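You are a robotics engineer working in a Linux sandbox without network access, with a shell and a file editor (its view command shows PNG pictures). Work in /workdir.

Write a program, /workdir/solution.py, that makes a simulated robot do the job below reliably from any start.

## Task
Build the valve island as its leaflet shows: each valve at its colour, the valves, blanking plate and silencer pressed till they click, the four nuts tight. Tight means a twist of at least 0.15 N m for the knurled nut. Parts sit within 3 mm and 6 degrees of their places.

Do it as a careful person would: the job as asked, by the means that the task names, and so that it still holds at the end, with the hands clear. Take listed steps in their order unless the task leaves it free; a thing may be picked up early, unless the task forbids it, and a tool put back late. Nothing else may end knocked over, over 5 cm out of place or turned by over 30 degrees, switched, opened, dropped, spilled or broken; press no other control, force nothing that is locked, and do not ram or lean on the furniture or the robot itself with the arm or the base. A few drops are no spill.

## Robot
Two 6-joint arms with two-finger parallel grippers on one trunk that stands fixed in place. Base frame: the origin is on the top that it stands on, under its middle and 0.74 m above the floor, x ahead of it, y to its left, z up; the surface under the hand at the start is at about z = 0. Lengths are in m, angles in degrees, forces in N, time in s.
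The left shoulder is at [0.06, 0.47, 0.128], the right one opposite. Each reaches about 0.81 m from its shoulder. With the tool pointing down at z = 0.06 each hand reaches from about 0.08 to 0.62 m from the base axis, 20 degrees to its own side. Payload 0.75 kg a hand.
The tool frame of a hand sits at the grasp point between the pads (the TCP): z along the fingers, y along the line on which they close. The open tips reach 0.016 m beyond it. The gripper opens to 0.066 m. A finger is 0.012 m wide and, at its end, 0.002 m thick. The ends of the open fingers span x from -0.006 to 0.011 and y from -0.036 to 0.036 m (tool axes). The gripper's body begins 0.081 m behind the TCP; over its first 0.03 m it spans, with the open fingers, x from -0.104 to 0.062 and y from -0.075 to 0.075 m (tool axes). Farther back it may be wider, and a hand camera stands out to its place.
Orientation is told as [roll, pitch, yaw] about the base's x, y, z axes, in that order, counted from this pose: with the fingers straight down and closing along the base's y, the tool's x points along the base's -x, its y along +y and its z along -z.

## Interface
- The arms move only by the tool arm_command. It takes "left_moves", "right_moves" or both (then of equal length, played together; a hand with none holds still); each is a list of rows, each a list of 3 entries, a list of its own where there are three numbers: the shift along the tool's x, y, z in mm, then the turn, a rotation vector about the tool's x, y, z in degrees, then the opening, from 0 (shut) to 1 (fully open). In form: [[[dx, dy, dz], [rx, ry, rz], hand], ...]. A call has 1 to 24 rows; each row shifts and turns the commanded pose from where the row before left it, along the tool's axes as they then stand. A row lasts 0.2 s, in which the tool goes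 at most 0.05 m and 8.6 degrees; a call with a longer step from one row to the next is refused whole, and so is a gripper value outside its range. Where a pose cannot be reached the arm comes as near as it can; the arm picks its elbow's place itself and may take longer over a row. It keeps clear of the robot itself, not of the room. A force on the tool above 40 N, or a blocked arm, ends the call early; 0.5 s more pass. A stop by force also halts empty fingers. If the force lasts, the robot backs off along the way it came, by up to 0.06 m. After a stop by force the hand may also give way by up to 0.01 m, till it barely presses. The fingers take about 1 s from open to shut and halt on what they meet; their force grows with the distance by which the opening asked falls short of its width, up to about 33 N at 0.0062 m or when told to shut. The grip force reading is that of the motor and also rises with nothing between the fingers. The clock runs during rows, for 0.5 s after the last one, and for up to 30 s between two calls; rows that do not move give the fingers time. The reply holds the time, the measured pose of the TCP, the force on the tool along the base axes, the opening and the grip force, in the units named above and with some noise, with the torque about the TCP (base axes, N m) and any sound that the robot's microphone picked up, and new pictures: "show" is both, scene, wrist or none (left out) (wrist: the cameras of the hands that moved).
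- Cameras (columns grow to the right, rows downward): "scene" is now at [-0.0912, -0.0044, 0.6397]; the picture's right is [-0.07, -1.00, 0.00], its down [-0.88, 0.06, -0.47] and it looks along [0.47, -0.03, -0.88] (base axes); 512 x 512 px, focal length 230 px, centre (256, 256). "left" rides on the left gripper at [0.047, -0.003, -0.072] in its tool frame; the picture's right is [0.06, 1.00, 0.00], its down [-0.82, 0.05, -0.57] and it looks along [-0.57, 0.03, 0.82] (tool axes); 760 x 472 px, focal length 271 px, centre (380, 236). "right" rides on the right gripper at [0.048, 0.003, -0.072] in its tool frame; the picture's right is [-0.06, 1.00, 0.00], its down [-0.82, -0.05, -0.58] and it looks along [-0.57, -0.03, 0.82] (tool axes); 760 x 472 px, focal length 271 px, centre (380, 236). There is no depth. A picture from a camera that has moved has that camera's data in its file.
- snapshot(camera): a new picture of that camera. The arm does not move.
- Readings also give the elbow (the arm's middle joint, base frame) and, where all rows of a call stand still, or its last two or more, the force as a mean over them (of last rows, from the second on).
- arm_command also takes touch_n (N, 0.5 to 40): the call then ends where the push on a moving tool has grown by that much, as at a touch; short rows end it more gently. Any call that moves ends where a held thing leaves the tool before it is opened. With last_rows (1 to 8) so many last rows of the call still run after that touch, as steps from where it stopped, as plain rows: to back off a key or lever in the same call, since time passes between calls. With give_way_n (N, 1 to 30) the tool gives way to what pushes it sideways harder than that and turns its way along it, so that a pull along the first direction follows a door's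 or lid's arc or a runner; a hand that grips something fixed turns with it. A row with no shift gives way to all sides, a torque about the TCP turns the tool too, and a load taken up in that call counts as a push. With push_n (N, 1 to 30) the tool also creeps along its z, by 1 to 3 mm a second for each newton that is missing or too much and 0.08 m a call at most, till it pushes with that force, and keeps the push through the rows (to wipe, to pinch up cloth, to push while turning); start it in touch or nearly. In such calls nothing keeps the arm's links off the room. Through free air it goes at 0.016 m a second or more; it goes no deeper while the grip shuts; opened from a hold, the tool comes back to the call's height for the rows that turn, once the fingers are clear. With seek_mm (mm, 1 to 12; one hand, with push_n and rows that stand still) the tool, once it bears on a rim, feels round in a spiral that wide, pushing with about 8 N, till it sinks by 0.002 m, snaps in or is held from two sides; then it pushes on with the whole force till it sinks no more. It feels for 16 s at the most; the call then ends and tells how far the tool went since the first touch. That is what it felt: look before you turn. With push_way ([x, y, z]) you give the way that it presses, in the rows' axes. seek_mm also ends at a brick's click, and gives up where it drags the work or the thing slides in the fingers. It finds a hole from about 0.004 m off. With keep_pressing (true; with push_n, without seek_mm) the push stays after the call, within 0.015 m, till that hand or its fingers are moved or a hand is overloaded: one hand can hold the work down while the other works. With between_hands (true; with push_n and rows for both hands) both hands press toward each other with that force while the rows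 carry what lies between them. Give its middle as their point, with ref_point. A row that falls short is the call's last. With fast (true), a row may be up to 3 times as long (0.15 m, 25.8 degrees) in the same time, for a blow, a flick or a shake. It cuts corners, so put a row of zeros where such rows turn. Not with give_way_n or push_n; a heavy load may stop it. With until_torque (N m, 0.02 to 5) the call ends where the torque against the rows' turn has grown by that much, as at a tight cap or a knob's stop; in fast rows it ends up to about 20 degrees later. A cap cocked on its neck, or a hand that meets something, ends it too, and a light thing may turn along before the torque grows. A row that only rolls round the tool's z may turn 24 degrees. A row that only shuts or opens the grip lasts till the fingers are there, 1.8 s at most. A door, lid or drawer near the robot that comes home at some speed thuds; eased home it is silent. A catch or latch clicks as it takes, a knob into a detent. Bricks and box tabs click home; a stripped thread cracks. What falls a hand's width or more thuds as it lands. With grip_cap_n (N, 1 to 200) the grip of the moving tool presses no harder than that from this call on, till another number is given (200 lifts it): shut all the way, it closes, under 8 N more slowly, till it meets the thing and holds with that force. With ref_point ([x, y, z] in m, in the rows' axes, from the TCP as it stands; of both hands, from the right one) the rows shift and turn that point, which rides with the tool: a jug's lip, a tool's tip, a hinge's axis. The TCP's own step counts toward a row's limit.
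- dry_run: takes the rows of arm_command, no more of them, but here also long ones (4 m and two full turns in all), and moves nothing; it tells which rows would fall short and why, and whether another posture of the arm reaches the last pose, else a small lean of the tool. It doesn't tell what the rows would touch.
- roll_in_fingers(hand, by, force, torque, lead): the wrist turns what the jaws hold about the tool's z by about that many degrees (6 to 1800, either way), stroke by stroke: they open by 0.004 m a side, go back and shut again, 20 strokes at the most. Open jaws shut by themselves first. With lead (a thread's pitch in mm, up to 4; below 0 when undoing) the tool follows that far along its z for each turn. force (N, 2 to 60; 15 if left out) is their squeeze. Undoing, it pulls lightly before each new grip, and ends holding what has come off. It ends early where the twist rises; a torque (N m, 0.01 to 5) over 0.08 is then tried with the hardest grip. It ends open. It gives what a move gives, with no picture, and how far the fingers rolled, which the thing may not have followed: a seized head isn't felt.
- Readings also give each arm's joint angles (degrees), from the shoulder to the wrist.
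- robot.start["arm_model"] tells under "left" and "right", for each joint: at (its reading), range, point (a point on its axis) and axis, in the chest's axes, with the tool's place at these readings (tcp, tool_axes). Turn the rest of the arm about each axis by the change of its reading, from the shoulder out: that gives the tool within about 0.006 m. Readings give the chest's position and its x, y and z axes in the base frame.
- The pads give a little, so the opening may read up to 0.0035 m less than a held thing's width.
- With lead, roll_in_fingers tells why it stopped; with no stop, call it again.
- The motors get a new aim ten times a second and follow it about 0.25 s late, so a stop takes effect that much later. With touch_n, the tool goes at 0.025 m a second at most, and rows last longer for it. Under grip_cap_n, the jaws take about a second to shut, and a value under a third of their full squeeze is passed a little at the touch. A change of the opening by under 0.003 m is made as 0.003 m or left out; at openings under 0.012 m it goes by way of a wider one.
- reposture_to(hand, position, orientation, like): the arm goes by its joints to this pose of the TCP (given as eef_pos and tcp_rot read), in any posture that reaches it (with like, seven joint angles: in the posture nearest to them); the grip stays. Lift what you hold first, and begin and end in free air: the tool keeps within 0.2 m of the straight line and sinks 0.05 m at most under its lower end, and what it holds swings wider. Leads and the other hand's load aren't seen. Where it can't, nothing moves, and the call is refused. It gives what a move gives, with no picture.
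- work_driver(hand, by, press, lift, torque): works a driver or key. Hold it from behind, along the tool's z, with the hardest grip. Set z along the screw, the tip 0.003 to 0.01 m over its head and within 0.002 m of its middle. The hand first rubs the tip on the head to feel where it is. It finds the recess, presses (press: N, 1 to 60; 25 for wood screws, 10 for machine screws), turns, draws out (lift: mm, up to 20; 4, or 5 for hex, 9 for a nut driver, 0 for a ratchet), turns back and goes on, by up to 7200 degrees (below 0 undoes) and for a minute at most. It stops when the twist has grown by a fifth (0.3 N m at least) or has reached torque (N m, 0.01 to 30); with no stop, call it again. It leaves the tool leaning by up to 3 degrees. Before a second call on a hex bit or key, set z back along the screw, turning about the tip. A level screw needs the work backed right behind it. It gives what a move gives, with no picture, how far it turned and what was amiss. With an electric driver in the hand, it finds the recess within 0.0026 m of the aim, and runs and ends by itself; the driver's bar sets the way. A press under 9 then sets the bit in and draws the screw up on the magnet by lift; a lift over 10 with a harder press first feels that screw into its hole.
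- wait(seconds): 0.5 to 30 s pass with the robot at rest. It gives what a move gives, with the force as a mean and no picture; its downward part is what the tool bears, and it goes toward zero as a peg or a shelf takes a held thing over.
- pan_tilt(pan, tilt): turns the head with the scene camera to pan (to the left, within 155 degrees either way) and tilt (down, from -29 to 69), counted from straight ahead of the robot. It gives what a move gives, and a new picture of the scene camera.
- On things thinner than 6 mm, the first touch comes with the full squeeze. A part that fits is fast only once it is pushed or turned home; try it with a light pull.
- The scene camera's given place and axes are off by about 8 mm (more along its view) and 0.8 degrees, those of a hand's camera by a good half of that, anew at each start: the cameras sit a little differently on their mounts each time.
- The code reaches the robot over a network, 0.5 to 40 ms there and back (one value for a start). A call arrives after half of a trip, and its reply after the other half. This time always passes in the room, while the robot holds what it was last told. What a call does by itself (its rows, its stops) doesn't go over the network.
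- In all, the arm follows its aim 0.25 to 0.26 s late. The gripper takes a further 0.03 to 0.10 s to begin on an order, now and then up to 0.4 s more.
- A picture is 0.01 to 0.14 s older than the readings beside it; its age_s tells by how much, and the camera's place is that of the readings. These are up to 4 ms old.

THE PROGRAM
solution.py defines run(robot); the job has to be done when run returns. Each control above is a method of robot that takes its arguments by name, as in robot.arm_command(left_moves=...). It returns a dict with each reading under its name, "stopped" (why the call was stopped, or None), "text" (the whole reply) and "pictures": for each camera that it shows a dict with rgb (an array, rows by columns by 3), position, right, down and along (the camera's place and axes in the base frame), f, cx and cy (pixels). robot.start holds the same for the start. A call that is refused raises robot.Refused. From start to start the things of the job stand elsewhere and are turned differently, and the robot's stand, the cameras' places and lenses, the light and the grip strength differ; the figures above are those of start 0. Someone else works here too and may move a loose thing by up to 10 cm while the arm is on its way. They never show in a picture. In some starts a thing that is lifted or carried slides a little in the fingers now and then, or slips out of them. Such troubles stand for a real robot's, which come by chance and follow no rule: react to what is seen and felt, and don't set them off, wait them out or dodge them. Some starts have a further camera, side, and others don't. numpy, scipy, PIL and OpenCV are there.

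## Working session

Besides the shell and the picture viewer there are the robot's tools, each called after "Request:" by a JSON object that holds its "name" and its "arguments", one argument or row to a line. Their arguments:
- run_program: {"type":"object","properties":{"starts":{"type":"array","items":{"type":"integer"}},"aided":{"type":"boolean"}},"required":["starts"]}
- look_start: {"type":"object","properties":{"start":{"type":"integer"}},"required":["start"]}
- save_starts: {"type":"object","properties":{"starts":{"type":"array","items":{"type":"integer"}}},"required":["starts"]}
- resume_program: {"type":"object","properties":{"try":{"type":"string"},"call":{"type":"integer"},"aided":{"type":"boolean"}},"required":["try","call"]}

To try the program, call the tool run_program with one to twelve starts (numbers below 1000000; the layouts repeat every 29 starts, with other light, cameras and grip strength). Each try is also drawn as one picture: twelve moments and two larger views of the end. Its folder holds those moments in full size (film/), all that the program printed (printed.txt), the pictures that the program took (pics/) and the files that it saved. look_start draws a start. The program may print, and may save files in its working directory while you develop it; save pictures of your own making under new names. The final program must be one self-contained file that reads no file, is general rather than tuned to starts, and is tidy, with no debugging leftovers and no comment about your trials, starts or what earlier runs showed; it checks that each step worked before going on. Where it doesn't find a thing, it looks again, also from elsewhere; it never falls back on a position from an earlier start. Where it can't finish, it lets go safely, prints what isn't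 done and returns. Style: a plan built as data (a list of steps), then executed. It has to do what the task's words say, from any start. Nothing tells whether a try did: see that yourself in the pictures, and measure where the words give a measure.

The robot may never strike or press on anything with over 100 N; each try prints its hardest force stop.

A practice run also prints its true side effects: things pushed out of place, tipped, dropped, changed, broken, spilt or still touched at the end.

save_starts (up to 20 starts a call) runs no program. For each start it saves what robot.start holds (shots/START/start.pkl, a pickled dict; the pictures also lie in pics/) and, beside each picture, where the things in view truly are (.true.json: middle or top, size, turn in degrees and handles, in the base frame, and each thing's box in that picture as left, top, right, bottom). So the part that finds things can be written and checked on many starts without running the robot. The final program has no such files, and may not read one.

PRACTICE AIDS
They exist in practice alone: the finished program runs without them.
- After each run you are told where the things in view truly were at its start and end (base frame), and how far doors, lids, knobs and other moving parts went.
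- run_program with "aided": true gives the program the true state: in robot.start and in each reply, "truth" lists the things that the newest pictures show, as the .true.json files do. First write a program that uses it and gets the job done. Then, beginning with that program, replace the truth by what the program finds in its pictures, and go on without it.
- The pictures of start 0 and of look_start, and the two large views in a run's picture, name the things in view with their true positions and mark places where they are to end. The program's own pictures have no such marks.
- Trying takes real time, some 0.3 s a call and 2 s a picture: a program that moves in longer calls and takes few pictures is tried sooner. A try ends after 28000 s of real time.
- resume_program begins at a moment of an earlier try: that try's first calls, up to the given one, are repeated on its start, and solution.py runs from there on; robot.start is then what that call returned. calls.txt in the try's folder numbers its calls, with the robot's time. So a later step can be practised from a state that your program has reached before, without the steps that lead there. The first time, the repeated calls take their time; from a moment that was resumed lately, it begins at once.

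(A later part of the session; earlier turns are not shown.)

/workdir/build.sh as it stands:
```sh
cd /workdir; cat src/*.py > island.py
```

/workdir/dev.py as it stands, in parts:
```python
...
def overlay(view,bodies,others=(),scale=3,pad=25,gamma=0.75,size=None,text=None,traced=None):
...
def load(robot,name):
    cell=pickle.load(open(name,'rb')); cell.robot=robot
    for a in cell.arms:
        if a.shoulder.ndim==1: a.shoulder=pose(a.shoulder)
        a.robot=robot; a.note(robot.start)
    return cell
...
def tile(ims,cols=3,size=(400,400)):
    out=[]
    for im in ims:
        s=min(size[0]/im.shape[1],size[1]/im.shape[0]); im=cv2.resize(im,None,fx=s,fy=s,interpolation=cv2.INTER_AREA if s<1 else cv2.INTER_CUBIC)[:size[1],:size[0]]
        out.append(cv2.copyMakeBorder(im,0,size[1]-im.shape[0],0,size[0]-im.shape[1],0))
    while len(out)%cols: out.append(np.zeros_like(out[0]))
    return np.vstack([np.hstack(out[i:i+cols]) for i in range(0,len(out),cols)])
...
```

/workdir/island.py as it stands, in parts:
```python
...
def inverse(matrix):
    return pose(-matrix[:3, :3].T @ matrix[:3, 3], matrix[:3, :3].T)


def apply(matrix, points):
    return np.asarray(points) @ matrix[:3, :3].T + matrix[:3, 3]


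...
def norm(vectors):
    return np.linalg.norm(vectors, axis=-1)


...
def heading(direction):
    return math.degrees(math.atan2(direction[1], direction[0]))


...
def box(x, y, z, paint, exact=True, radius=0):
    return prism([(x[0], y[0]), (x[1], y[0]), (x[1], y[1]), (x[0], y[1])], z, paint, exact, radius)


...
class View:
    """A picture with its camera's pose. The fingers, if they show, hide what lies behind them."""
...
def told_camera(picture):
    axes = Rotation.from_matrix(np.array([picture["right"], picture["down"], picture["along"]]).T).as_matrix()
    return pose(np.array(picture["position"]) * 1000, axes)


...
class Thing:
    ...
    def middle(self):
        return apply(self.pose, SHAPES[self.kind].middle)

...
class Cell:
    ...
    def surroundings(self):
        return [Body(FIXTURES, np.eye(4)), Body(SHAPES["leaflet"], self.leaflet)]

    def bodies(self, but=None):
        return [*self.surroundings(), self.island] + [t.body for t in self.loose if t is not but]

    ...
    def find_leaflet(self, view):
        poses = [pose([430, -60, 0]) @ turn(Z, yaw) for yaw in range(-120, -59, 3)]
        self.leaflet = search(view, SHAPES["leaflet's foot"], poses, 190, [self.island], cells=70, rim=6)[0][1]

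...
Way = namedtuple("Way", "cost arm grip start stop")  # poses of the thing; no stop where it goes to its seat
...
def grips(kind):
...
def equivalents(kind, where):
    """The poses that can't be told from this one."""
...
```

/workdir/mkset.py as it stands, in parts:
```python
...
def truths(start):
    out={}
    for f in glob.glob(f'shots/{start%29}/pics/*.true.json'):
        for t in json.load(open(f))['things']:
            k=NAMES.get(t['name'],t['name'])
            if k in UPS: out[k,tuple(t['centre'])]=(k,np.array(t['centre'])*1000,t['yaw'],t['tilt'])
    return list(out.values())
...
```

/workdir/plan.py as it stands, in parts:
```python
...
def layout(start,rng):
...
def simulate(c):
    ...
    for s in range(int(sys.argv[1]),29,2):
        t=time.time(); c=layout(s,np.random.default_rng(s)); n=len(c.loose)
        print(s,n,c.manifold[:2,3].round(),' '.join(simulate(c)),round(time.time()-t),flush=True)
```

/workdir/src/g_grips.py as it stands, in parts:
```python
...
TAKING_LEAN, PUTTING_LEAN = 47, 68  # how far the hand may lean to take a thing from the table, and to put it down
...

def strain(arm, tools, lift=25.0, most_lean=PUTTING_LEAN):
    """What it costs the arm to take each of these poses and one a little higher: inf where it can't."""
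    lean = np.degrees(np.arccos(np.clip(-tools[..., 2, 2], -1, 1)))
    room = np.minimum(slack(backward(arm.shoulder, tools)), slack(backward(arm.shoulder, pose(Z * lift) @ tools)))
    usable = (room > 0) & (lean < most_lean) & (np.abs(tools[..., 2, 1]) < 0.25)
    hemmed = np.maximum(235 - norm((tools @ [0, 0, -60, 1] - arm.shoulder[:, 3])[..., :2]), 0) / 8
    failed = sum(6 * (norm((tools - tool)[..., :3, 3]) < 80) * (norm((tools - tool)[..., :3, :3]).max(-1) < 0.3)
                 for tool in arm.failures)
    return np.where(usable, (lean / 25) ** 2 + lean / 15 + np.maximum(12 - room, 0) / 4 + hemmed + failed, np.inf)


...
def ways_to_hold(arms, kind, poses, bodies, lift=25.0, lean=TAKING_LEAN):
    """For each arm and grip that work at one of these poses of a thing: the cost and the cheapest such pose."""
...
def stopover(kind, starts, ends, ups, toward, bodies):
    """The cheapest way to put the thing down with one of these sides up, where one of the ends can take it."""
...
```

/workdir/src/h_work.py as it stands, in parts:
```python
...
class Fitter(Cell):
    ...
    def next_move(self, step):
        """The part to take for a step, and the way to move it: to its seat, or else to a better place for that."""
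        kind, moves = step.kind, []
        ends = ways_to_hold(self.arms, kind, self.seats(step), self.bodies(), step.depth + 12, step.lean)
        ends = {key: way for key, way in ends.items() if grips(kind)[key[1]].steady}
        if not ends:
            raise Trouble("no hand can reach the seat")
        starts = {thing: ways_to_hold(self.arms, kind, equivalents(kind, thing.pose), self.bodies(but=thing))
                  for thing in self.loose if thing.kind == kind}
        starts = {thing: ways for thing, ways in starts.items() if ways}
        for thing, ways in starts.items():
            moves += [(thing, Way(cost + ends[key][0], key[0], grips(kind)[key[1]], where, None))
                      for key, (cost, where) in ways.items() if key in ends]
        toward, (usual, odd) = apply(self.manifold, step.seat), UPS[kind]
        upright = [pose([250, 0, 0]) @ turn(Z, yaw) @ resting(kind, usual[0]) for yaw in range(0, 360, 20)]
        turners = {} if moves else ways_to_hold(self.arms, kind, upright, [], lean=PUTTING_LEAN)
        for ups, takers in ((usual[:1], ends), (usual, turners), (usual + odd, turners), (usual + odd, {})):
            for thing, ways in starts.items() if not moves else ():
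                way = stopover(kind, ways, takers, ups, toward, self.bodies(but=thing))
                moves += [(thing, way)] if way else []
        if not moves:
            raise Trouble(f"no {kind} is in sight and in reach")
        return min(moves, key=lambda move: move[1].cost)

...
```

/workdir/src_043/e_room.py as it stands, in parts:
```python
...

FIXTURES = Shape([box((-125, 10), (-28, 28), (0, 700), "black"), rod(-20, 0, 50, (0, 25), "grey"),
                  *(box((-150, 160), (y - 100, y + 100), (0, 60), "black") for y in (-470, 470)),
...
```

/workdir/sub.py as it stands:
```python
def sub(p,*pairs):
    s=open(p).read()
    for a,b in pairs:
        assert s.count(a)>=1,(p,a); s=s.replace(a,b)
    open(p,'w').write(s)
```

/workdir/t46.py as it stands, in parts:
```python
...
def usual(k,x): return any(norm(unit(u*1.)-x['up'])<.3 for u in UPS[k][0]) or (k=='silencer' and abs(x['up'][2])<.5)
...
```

```bash
cd /workdir && cp -r src src_044 && cat > e1.py <<'E'
from sub import sub
sub('src/e_room.py',
('box((-125, 10), (-28, 28), (0, 700), "black")','box((-125, 10), (-28, 28), (0, 1500), "black")'))
sub('src/g_grips.py',
('''def strain(arm, tools, lift=25.0, most_lean=PUTTING_LEAN):''',
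'''def gap_to_own_foot(arm, tools):
    """How far the hand in these poses is from the room round the arm's foot that the robot keeps it out of."""
    balls = np.array([(0, s * y, z, r) for s in (-1, 1) for y, z, r in ((56, -100, 30), (47, -60, 24), (30, 10, 3))]
                     + [(47, 0, -80, 18), (-80, 0, -108, 30), (0, 0, -145, 48), (0, 0, -215, 48)])
    x, y, z = np.moveaxis(tools[..., :3, :3] @ balls[:, :3].T + tools[..., :3, 3:], -2, 0)
    beside = np.hypot(x - arm.shoulder[0, 3], y - arm.shoulder[1, 3]) - 114
    return (np.hypot(np.maximum(beside, 0), np.maximum(z - 85, 0)) - balls[:, 3]).min(-1)


def strain(arm, tools, lift=25.0, most_lean=PUTTING_LEAN):'''),
('''    hemmed = np.maximum(235 - norm((tools @ [0, 0, -60, 1] - arm.shoulder[:, 3])[..., :2]), 0) / 8
    failed = sum(6 * (norm((tools - tool)[..., :3, 3]) < 80) * (norm((tools - tool)[..., :3, :3]).max(-1) < 0.3)
                 for tool in arm.failures)
    return np.where(usable, (lean / 25) ** 2 + lean / 15 + np.maximum(12 - room, 0) / 4 + hemmed + failed, np.inf)''',
'''    hemmed = (np.maximum(15 - gap_to_own_foot(arm, tools), 0) / 3.5) ** 2
    failed = sum((norm((tools - tool)[..., :3, 3]) < 80) * (norm((tools - tool)[..., :3, :3]).max(-1) < 0.3)
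                 for tool in arm.failures)
    cost = (lean / 25) ** 2 + lean / 15 + np.maximum(12 - room, 0) / 4 + hemmed + 8 * failed ** 2
    return np.where(usable, cost, np.inf)'''))
sub('src/h_work.py',
('''        turners = {} if moves else ways_to_hold(self.arms, kind, upright, [], lean=PUTTING_LEAN)
        for ups, takers in ((usual[:1], ends), (usual, turners), (usual + odd, turners), (usual + odd, {})):
            for thing, ways in starts.items() if not moves else ():
                way = stopover(kind, ways, takers, ups, toward, self.bodies(but=thing))
                moves += [(thing, way)] if way else []
''',
'''        turners = {} if moves else ways_to_hold(self.arms, kind, upright, [], lean=PUTTING_LEAN)
        for ups, takers, worth in ((usual[:1], ends, 12), (usual, turners, np.inf), (usual + odd, turners, np.inf),
                                   (usual + odd, {}, np.inf)):
            if all(way.cost > worth for _, way in moves):
                ways = {thing: stopover(kind, starts[thing], takers, ups, toward, self.bodies(but=thing)) for thing in starts}
                moves += [(thing, way._replace(cost=way.cost + 3)) for thing, way in ways.items() if way]
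'''))
E
python e1.py && sh build.sh && (python plan.py 0 > o1.txt & python plan.py 1 > o2.txt; wait; cat o1.txt o2.txt | sort -n | cut -c1-330)
```

```text
0 14 [224. -31.] v:l60/0>0,l9/45>45,l30/0(0) v:l9/30>60,l30/15(4) v:l9/30>60,l30/15(4) v:l30/15(4) s:r18/0>0,r18/45(12) p:r30/0>0,r30/0>0,r30/0>0,r30/0>0,r30/0>0,r30/0>0,!!loop c:r28/0(0) c:r28/0(1) c:r28/0(3) c:r28/15(3) n:l23/15(3) n:l23/0(0) n:l23/0(0) n:l23/15(4) 12
1 14 [ 179. -211.] v:l30/0>0,r30/0(0) v:l9/45>45,r30/15(4) v:l9/45>45,r30/15(4) v:l9/45>45,r30/15(4) s:r18/0>0,r18/45(12) p:r30/0>0,r30/0>0,r30/0>0,r30/0>0,r30/0>0,r30/0>0,!!loop c:r28/0(0) c:r28/0(1) c:r28/0(1) c:r28/30(8) n:r23/15(3) n:l23/0>0,r23/0(0) n:l23/0>0,r23/0(0) n:l23/0>0,r23/0(0) 11
2 14 [283. -80.] v:l30/0>0,r30/0(0) v:l30/0>0,r30/15(4) v:l60/0>0,l9/45>45,l30/15(4) v:l30/15(4) s:r18/45(12) p:r30/0>0,r30/0>0,r30/0>0,r30/0>0,r30/0>0,r30/0>0,!!loop c:r28/0(0) c:r28/0(1) c:r28/0(1) c:r28/0(1) n:l23/0>0,r23/0(0) n:l23/0>0,r23/0(0) n:l23/15(3) n:!!no nut is in sight and in reach 11
3 14 [ 233. -108.] v:l9/45>45,r30/0(0) v:l9/30>60,r30/15(4) v:l9/45>45,l30/15(4) v:l9/45>45,l30/15(4) s:r18/0>0,r18/45(12) p:r30/0>0,r30/0>0,r30/0>0,r30/0>0,r30/0>0,r30/0>0,!!loop c:r28/0(0) c:r28/0(1) c:r28/0(1) c:r28/0(2) n:r23/15(3) n:l23/0>0,r23/0(0) n:l23/15(4) n:l23/15(3) 9
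4 14 [ 313. -102.] v:l9/30>60,r30/0(0) v:l9/45>45,r30/15(4) v:l9/30>60,r30/15(4) v:l9/30>60,r30/15(4) s:r18/30(13) p:r30/0>0,r30/0>0,r30/0>0,r30/0>0,r30/0>0,r30/0>0,!!loop c:r28/0(0) c:r28/0(1) c:r28/0(1) c:r28/0(1) n:r23/15(3) n:l23/0>0,r23/0(0) n:l23/0>0,r23/0(0) n:l23/15(3) 10
5 14 [298. -21.] v:l9/30>60,l30/0(0) v:l9/45>45,l30/15(4) v:l9/45>45,l30/15(4) v:l60/30>60,l30/15(4) s:r18/45(12) p:r30/0>0,r30/0>0,r30/0>0,r30/0>0,r30/0>0,r30/0>0,!!loop c:r28/0>0,l28/0(0) c:r28/15(3) c:r28/0(1) c:r28/0(1) n:l23/0(0) n:l23/0(0) n:l23/0(0) n:l23/15(3) 10
6 15 [377.  23.] v:l30/0(0) v:r9/45>45,l30/15(4) v:l60/0>0,l9/45>45,l30/15(4) v:l9/45>45,l30/15(4) s:r18/0>0,r18/30(13) p:r30/0>0,r30/0>0,r30/0>0,r30/0>0,r30/0>0,r30/0>0,!!loop c:l28/0(0) c:r28/0>0,l28/0(1) c:r28/30(8) c:r28/15(3) n:l23/0(0) n:l23/0(0) n:l23/0(0) n:l23/15(3) 11
7 14 [ 304. -123.] v:l9/45>45,l30/0(0) v:l9/30>60,l30/15(4) v:l9/30>60,r30/15(4) v:l60/30>60,r30/15(4) s:r18/30(13) p:r30/0>0,r30/0>0,r30/0>0,r30/0>0,r30/0>0,r30/0>0,!!loop c:r28/0(0) c:r28/0(1) c:r28/0(1) c:r40/30>30,r28/0(1) n:l23/0(0) n:l23/15(3) n:l23/0>0,r23/0(1) n:!!no nut is in sight and in reach 9
8 14 [ 336. -136.] v:l9/45>45,l30/0(0) v:r60/45>45,r30/15(4) v:l9/30>60,r30/15(4) v:l9/45>45,r30/15(4) s:r18/45(12) p:r30/0>0,r30/0>0,r30/0>0,r30/0>0,r30/0>0,r30/0>0,!!loop c:r28/0(0) c:r28/0(1) c:r28/0(1) c:r40/15>15,r28/0(1) n:l23/0(0) n:l23/15(3) n:l23/0>0,r23/0(0) n:l23/0>0,r23/0(0) 9
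9 14 [ 334. -112.] v:l30/0>0,r30/0(0) v:l9/45>45,r30/15(4) v:l9/30>60,r30/15(4) v:l9/45>45,r30/15(4) s:r18/0>0,r18/30(13) p:r30/0>0,r30/0>0,r30/0>0,r30/0>0,r30/0>0,r30/0>0,!!loop c:r28/0(0) c:r28/0(1) c:r28/30(8) c:r40/15>15,r28/0(1) n:r23/15(5) n:l23/0>0,r23/0(0) n:l23/0>0,r23/0(0) n:l23/15(3) 11
10 15 [309. -49.] v:l60/0>0,l9/30>60,l30/0(0) v:r60/45>45,l30/15(4) v:l60/0>0,l9/45>45,l30/15(4) v:l9/45>45,r30/15(4) s:r18/45(12) p:r30/0>0,r30/0>0,r30/0>0,r30/0>0,r30/0>0,r30/0>0,!!loop c:l28/0(0) c:l28/0(1) c:r28/0(1) c:r28/0(1) n:l23/0(0) n:l23/0(0) n:l23/15(3) n:l23/15(3) 12
11 14 [ 224. -108.] v:l9/45>45,r30/0(0) v:l9/30>60,r30/15(4) v:l9/45>45,r30/15(4) v:l30/15(4) s:r18/30(13) p:r30/0>0,r30/0>0,r30/0>0,r30/0>0,r30/0>0,r30/0>0,!!loop c:r28/0(0) c:r28/0(1) c:r28/0(1) c:r28/0(1) n:r23/15(3) n:l23/0>0,r23/0(0) n:l23/15(3) n:l23/0(2) 9
12 14 [ 313. -117.] v:l30/0(0) v:l9/45>45,l30/15(4) v:l9/45>45,r30/15(4) v:l30/0>0,r30/15(4) s:r18/0>0,r18/30(13) p:r30/0>0,r30/0>0,r30/0>0,r30/0>0,r30/0>0,r30/0>0,!!loop c:r28/0(0) c:r28/0(1) c:r28/0(1) c:r28/0(1) n:l23/0(0) n:l23/15(3) n:l23/0>0,r23/0(0) n:!!no nut is in sight and in reach 11
13 14 [345. -99.] v:l9/30>60,l30/0(0) v:r9/45>45,l30/15(4) v:l9/45>45,r30/15(4) v:l30/0>0,r30/15(4) s:r18/30(13) p:r30/0>0,r30/0>0,r30/0>0,r30/0>0,r30/0>0,r30/0>0,!!loop c:r28/15(3) c:r28/0(1) c:r28/0(1) c:r28/0(1) n:l23/0(0) n:l23/15(3) n:r23/15(3) n:l23/0>0,r23/0(0) 8
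14 14 [ 226. -124.] v:l9/45>45,l30/0(0) v:r9/45>45,r30/15(4) v:l9/45>45,r30/15(4) v:l9/45>45,r30/15(4) s:r18/45(13) p:r30/0>0,r30/0>0,r30/0>0,r30/0>0,r30/0>0,r30/0>0,!!loop c:r28/0(0) c:r28/0(1) c:r28/0(1) c:r28/15(3) n:l23/0(0) n:l23/0(0) n:l23/15(3) n:l23/0>0,r23/0(0) 8
15 15 [242.  92.] v:l9/30>60,l30/0(0) v:l9/30>60,l30/15(4) v:l9/45>45,l30/15(4) v:l9/45>45,l30/15(4) s:r18/30(13) p:r30/0>0,r30/0>0,r30/0>0,r30/0>0,r30/0>0,r30/0>0,!!loop c:l28/0(0) c:l28/0(1) c:r28/15(3) c:r28/15(3) n:l23/0(0) n:l23/0(0) n:l23/0(0) n:l23/0(0) 7
16 14 [149. -95.] v:l9/30>60,l30/0(0) v:l9/45>45,r30/15(4) v:l9/30>60,l30/15(4) v:l9/45>45,r30/15(4) s:r18/30(13) p:r30/0>0,r30/0>0,r30/0>0,r30/0>0,r30/0>0,r30/0>0,!!loop c:r28/0(0) c:r28/0(1) c:r28/0(1) c:r28/15(3) n:l23/0(0) n:l23/0(0) n:l23/0(1) n:l23/15(3) 7
17 14 [293.  13.] v:l9/45>45,l30/0(0) v:l9/45>45,l30/15(4) v:l9/45>45,l30/15(4) v:l9/45>45,l30/15(4) s:r18/45(12) p:r30/0>0,r30/0>0,r30/0>0,r30/0>0,r30/0>0,r30/0>0,!!loop c:l28/0(0) c:l28/0(1) c:r28/0(1) c:r28/0(1) n:l23/0(0) n:l23/0(0) n:l23/0(0) n:l23/0(0) 8
18 15 [246.  74.] v:l9/30>60,l30/0(0) v:l30/15(4) v:l9/45>45,l30/15(4) v:l30/15(4) s:r18/45(12) p:r30/0>0,l30/0>0,l30/0>0,l30/0>0,l30/0>0,l30/0>0,!!loop c:r28/0(0) c:r28/15(3) c:r28/15(5) c:r40/15>15,l28/0(1) n:l23/0(0) n:l23/0(0) n:l23/0(0) n:l23/0(0) 7
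19 14 [326. -97.] v:l9/30>60,l30/0(0) v:r9/45>45,l30/15(4) v:l60/0>0,l9/45>45,r30/15(4) v:l30/0>0,r30/15(4) s:r18/0>0,r18/30(13) p:r60/0(12) c:r28/0(1) c:r28/0(1) c:r28/0(1) c:r28/15(5) n:l23/0(0) n:l23/15(3) n:l23/15(5) n:l23/15>15,r23/0(0) 11
20 15 [284. 113.] v:l9/15>15,l9/30>60,l30/0(0) v:l30/15(4) v:l60/0>0,l9/45>45,l30/15(4) v:l30/15(4) s:r18/45(12) p:r60/30>30,l30/0>0,l30/0>0,l30/0>0,l30/0>0,l30/0>0,!!loop c:l28/0(0) c:l28/0(1) c:r28/30(9) c:r28/30(9) n:l23/0(0) n:l23/0(0) n:l23/0(0) n:l23/0(0) 10
21 14 [389. -59.] v:l30/0(0) v:l9/30>60,l30/15(4) v:l9/45>45,r30/15(4) v:l9/30>60,r30/15(4) s:r18/45(12) p:r30/0>0,r30/0>0,r30/0>0,r30/0>0,r30/0>0,r30/0>0,!!loop c:r28/30(7) c:r28/15(3) c:r28/0(1) c:r40/15>15,r28/0(1) n:l23/0(0) n:l23/15(3) n:l23/15(3) n:l23/0>0,r23/0(0) 7
22 14 [218.  11.] v:l60/30>60,l30/0(0) v:l9/45>45,l30/15(4) v:l9/45>45,l30/15(4) v:l60/45>45,l30/15(4) s:r18/45(12) p:r30/0>0,r30/0>0,r30/0>0,r30/0>0,r30/0>0,r30/0>0,!!loop c:l28/0(0) c:r28/15(3) c:r28/0(1) c:r28/0(1) n:l23/0(0) n:l23/0(0) n:l23/0(0) n:l23/0(0) 9
23 14 [206. -97.] v:l30/0(0) v:l30/15(4) v:l9/30>60,l30/15(4) v:l9/45>45,r30/15(4) s:r18/30(13) p:r30/0>0,r30/0>0,r30/0>0,r30/0>0,r30/0>0,r30/0>0,!!loop c:r28/0(0) c:r28/0(1) c:r28/0(1) c:r28/0(1) n:l23/0(0) n:l23/0(0) n:l23/15(3) n:l23/15(6) 6
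24 14 [219.  91.] v:l9/30>60,l30/0(0) v:l30/15(5) v:l9/45>45,l30/15(4) v:l30/15(4) s:r18/45(12) p:r30/0>0,r30/0>0,r30/0>0,r30/0>0,r30/0>0,r30/0>0,!!loop c:l28/15(3) c:r28/0>0,l28/0(1) c:r28/15(6) c:r28/0(1) n:l23/0(0) n:l23/0(0) n:l23/0(0) n:l23/0(0) 8
25 14 [241.   0.] v:l30/0(0) v:l9/45>45,l30/15(4) v:l9/45>45,l30/15(4) v:l9/45>45,l30/15(4) s:r18/30(13) p:r30/0>0,r30/0>0,r30/0>0,r30/0>0,r30/0>0,r30/0>0,!!loop c:r28/0(0) c:r28/0(1) c:r28/0(1) c:r28/0(1) n:r23/0(2) n:l23/0(0) n:l23/0(0) n:l23/0(0) 8
26 15 [ 171. -130.] v:l9/45>45,l30/0(0) v:l9/30>60,l30/15(4) v:l60/0>0,l9/45>45,l30/15(4) v:l30/0>0,r30/15(4) s:r18/30(15) p:r30/0>0,r30/0>0,r30/0>0,r30/0>0,r30/0>0,r30/0>0,!!loop c:r28/0(0) c:r28/0(1) c:r28/0(1) c:r28/0(1) n:l23/0(0) n:r23/0(0) n:l23/15(3) n:l23/15>15,r23/0(0) 10
27 14 [276. -87.] v:l9/45>45,r30/0(0) v:l9/45>45,r30/15(4) v:l9/45>45,l30/15(4) v:l30/15(4) s:r18/30(16) p:r30/0>0,r30/0>0,r30/0>0,r30/0>0,r30/0>0,r30/0>0,!!loop c:r28/0(0) c:r28/0(1) c:r28/0(1) c:r40/15>15,r28/0(1) n:r23/15(3) n:r23/15(3) n:l23/15(4) n:l23/15(3) 7
28 14 [323.  16.] v:l9/30>60,l30/0(0) v:r9/15>15,l9/15>15,l9/45>45,l30/15(4) v:l9/45>45,l30/15(4) v:l30/15(4) s:r18/45(12) p:r30/0>0,l30/0>0,l30/0>0,l30/0>0,l30/0>0,l30/0>0,!!loop c:r28/0(0) c:r28/0(1) c:r28/0(2) c:r28/15(3) n:l23/0(0) n:l23/0(0) n:l23/0(0) n:l23/0(0) 15
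```

```bash
cd /workdir && cat > e1.py <<'E'
from sub import sub
sub('src/h_work.py',
('''            moves += [(thing, Way(cost + ends[key][0], key[0], grips(kind)[key[1]], where, None))
                      for key, (cost, where) in ways.items() if key in ends]''',
'''            moves += [(thing, Way(cost + ends[arm, number][0] - options[number].cost, arm, options[number], where, None))
                      for (arm, number), (cost, where) in ways.items() if (arm, number) in ends]'''),
('kind, moves = step.kind, []','kind, options, moves = step.kind, grips(step.kind), []'),
('if grips(kind)[key[1]].steady}','if options[key[1]].steady}'))
sub('plan.py',("n=len(c.loose)","n=sum(t.kind=='nut' for t in c.loose)"),("' '.join(simulate(c))","' '.join(x for x in simulate(c) if x[0] in 'spn')"))
E
python e1.py && sh build.sh && (python plan.py 0 > o1.txt & python plan.py 1 > o2.txt; wait; cat o1.txt o2.txt | sort -n | cut -c1-200)
```

```text
0 4 [224. -31.] s:r18/0>0,r18/45(12) p:r60/0(6) n:l23/15(3) n:l23/0(0) n:l23/0(0) n:l23/15(4) 9
1 4 [ 179. -211.] s:r18/0>0,r18/45(12) p:r60/0(6) n:r23/15(3) n:l23/0>0,r23/0(0) n:l23/0>0,r23/0(0) n:l23/0>0,r23/0(0) 8
2 3 [283. -80.] s:r18/45(12) p:r60/0(6) n:l23/0>0,r23/0(0) n:l23/0>0,r23/0(0) n:l23/15(3) n:!!no nut is in sight and in reach 9
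3 4 [ 233. -108.] s:r18/0>0,r18/45(12) p:r60/0(6) n:r23/15(3) n:l23/0>0,r23/0(0) n:l23/15(4) n:l23/15(3) 7
4 4 [ 313. -102.] s:r18/30(13) p:r60/0(6) n:r23/15(3) n:l23/0>0,r23/0(0) n:l23/0>0,r23/0(0) n:l23/15(3) 7
5 4 [298. -21.] s:r18/45(12) p:r60/0(6) n:l23/0(0) n:l23/0(0) n:l23/0(0) n:l23/15(3) 7
6 4 [377.  23.] s:r18/0>0,r18/30(13) p:r60/0(6) n:l23/0(0) n:l23/0(0) n:l23/0(0) n:l23/15(3) 9
7 3 [ 304. -123.] s:r18/30(13) p:r60/0(6) n:l23/0(0) n:l23/15(3) n:l23/0>0,r23/0(1) n:!!no nut is in sight and in reach 6
8 4 [ 336. -136.] s:r18/45(12) p:r60/0(6) n:l23/0(0) n:l23/15(3) n:l23/0>0,r23/0(0) n:l23/0>0,r23/0(0) 7
9 4 [ 334. -112.] s:r18/0>0,r18/30(13) p:r60/0(6) n:r23/15(5) n:l23/0>0,r23/0(0) n:l23/0>0,r23/0(0) n:l23/15(3) 8
10 4 [309. -49.] s:r18/45(12) p:r60/0(6) n:l23/0(0) n:l23/0(0) n:l23/15(3) n:l23/15(3) 11
11 4 [ 224. -108.] s:r18/30(13) p:r60/0(6) n:r23/15(3) n:l23/0>0,r23/0(0) n:l23/15(3) n:l23/0(2) 6
12 4 [ 313. -117.] s:r18/0>0,r18/30(13) p:r60/0(6) n:l23/0(0) n:l23/15(3) n:l23/0>0,r23/0(0) n:!!no nut is in sight and in reach 10
13 4 [345. -99.] s:r18/30(13) p:r60/0(6) n:l23/0(0) n:l23/15(3) n:r23/15(3) n:l23/0>0,r23/0(0) 6
14 4 [ 226. -124.] s:r18/45(13) p:r60/0(6) n:l23/0(0) n:l23/0(0) n:l23/15(3) n:l23/0>0,r23/0(0) 6
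15 4 [242.  92.] s:r18/30(13) p:r60/0(6) n:l23/0(0) n:l23/0(0) n:l23/0(0) n:l23/0(0) 6
16 4 [149. -95.] s:r18/30(13) p:r60/0(6) n:l23/0(0) n:l23/0(0) n:l23/0(1) n:l23/15(3) 6
17 4 [293.  13.] s:r18/45(12) p:r60/0(6) n:l23/0(0) n:l23/0(0) n:l23/0(0) n:l23/0(0) 6
18 4 [246.  74.] s:r18/45(12) p:l60/15(10) n:l23/0(0) n:l23/0(0) n:l23/0(0) n:l23/0(0) 5
19 4 [326. -97.] s:r18/0>0,r18/30(13) p:r60/0(6) n:l23/0(0) n:l23/15(3) n:l23/15(5) n:l23/15>15,r23/0(0) 11
20 4 [284. 113.] s:r18/45(12) p:r60/30>30,l60/0(6) n:l23/0(0) n:l23/0(0) n:l23/0(0) n:l23/0(0) 9
21 4 [389. -59.] s:r18/45(12) p:r60/0(6) n:l23/0(0) n:l23/15(3) n:l23/15(3) n:l23/0>0,r23/0(0) 5
22 4 [218.  11.] s:r18/45(12) p:r60/0(6) n:l23/0(0) n:l23/0(0) n:l23/0(0) n:l23/0(0) 7
23 4 [206. -97.] s:r18/30(13) p:r60/0(6) n:l23/0(0) n:l23/0(0) n:l23/15(3) n:l23/15(6) 4
24 4 [219.  91.] s:r18/45(12) p:r60/0(6) n:l23/0(0) n:l23/0(0) n:l23/0(0) n:l23/0(0) 6
25 4 [241.   0.] s:r18/30(13) p:r60/0(6) n:r23/0(2) n:l23/0(0) n:l23/0(0) n:l23/0(0) 6
26 4 [ 171. -130.] s:r18/30(15) p:r60/0(6) n:l23/0(0) n:r23/0(0) n:l23/15(3) n:l23/15>15,r23/0(0) 9
27 4 [276. -87.] s:r18/30(16) p:r60/0(6) n:r23/15(3) n:r23/15(3) n:l23/15(4) n:l23/15(3) 5
28 4 [323.  16.] s:r18/45(12) p:r60/15(9) n:l23/0(0) n:l23/0(0) n:l23/0(0) n:l23/0(0) 14
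```

```bash
cd /workdir && cat > t64.py <<'E'
from plan import *
c=layout(12,np.random.default_rng(12))
print([(t.kind,t.middle.round()) for t in c.loose if t.kind=='nut'])
simulate(c)
print([(t.kind,t.middle.round()) for t in c.loose], c.leaflet[:3,3], heading(c.leaflet[:3,0]))
t=[t for t in c.loose if t.kind=='nut'][0]
for b in ([],c.surroundings()[:1],c.surroundings(),c.bodies(but=t)):
    print(len(ways_to_hold(c.arms,'nut',equivalents('nut',t.pose),b)))
for s in range(29):
    print(s,[tuple(p[:2].round().astype(int).tolist()) for k,p,y,tl in truths(s) if k=='nut'])
E
python t64.py
```

```text
[('nut', array([401., 108.,   7.])), ('nut', array([466.,  63.,   7.])), ('nut', array([478., 283.,   7.])), ('nut', array([383., 411.,   7.]))]
[('nut', array([466.,  63.,   7.]))] [484.78 -53.91   0.  ] -84.0
22
22
0
0
0 [(392, 125), (573, 143), (388, 264), (433, 224)]
1 [(172, 134), (430, 117), (320, 147), (447, 411)]
2 [(413, 119), (449, 209), (417, 285)]
3 [(418, 41), (266, 161), (478, 146), (439, 206)]
4 [(245, 122), (235, 177), (374, 208), (484, 379)]
5 [(425, 181), (473, 261), (565, 340), (432, 460)]
6 [(514, 213), (233, 291), (452, 413), (421, 517)]
7 [(450, 219), (377, 191), (367, 465)]
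8 [(411, 143), (384, 214), (520, 267), (450, 281)]
9 [(402, 146), (309, 126), (460, 327), (534, 391)]
10 [(319, 163), (353, 226), (433, 344), (498, 423)]
11 [(448, 4), (336, 199), (363, 295), (285, 437)]
12 [(401, 108), (466, 63), (478, 283), (383, 411)]
13 [(464, -32), (354, 252), (334, 141), (511, 309)]
14 [(317, 106), (554, 125), (556, 239), (524, 370)]
15 [(324, 215), (427, 215), (397, 330), (400, 484)]
16 [(296, 54), (233, 202), (401, 196), (391, 320)]
17 [(330, 220), (261, 279), (309, 433), (462, 371)]
18 [(433, 198), (387, 293), (543, 283), (445, 381)]
19 [(449, 57), (303, 103), (263, 317), (368, 295)]
20 [(379, 230), (440, 312), (547, 342), (325, 527)]
21 [(385, 195), (276, 295), (327, 236), (310, 346)]
22 [(298, 183), (280, 255), (207, 236), (386, 295)]
23 [(344, 137), (377, 194), (497, 267), (296, 403)]
24 [(334, 364), (404, 250), (440, 373), (449, 479)]
25 [(422, 163), (196, 102), (284, 291), (399, 232)]
26 [(373, -2), (395, 181), (477, 189), (383, 349)]
27 [(308, 78), (428, 93), (294, 125), (449, 235)]
28 [(448, 149), (479, 225), (398, 200), (444, 361)]
```

```bash
cd /workdir && cat > t64.py <<'E'
from plan import *
ims=[]
for s in (12,0,14,13):
    c=layout(s,np.random.default_rng(s))
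    p=pickle.load(open(f'shots/{s}/start.pkl','rb'))['pictures']['scene']; v=View(p,told_camera(p))
    a=c.leaflet.copy(); c.find_leaflet(v)
    print(s,a[:2,3].round(),round(heading(a[:3,0])),c.leaflet[:2,3].round(),round(heading(c.leaflet[:3,0])),[apply(inverse(c.leaflet),t.middle)[:2].round() for t in c.loose if t.kind=='nut'])
    ims.append(overlay(v,[Body(SHAPES["leaflet's foot"],c.leaflet)],pad=45,size=(600,400)))
cv2.imwrite('v/a.png',tile(ims,2,(600,400)))
E
python t64.py
```

```text
12 [485. -54.] -84 [ 235. -255.] -93 [array([-371.,  147.]), array([-329.,  214.]), array([-550.,  214.]), array([-673.,  113.])]
0 [ 535. -108.] -104 [ 467. -255.] -96 [array([-370., -114.]), array([-407.,   64.]), array([-508., -132.]), array([-473.,  -83.])]
14 [ 554. -192.] -84 [ 552. -188.] -84 [array([-317., -203.]), array([-311.,   35.]), array([-424.,   49.]), array([-558.,   31.])]
13 [ 568. -138.] -84 [ 527. -151.] -87 [array([-122.,  -57.]), array([-412., -152.]), array([-302., -178.]), array([-461.,    8.])]
```

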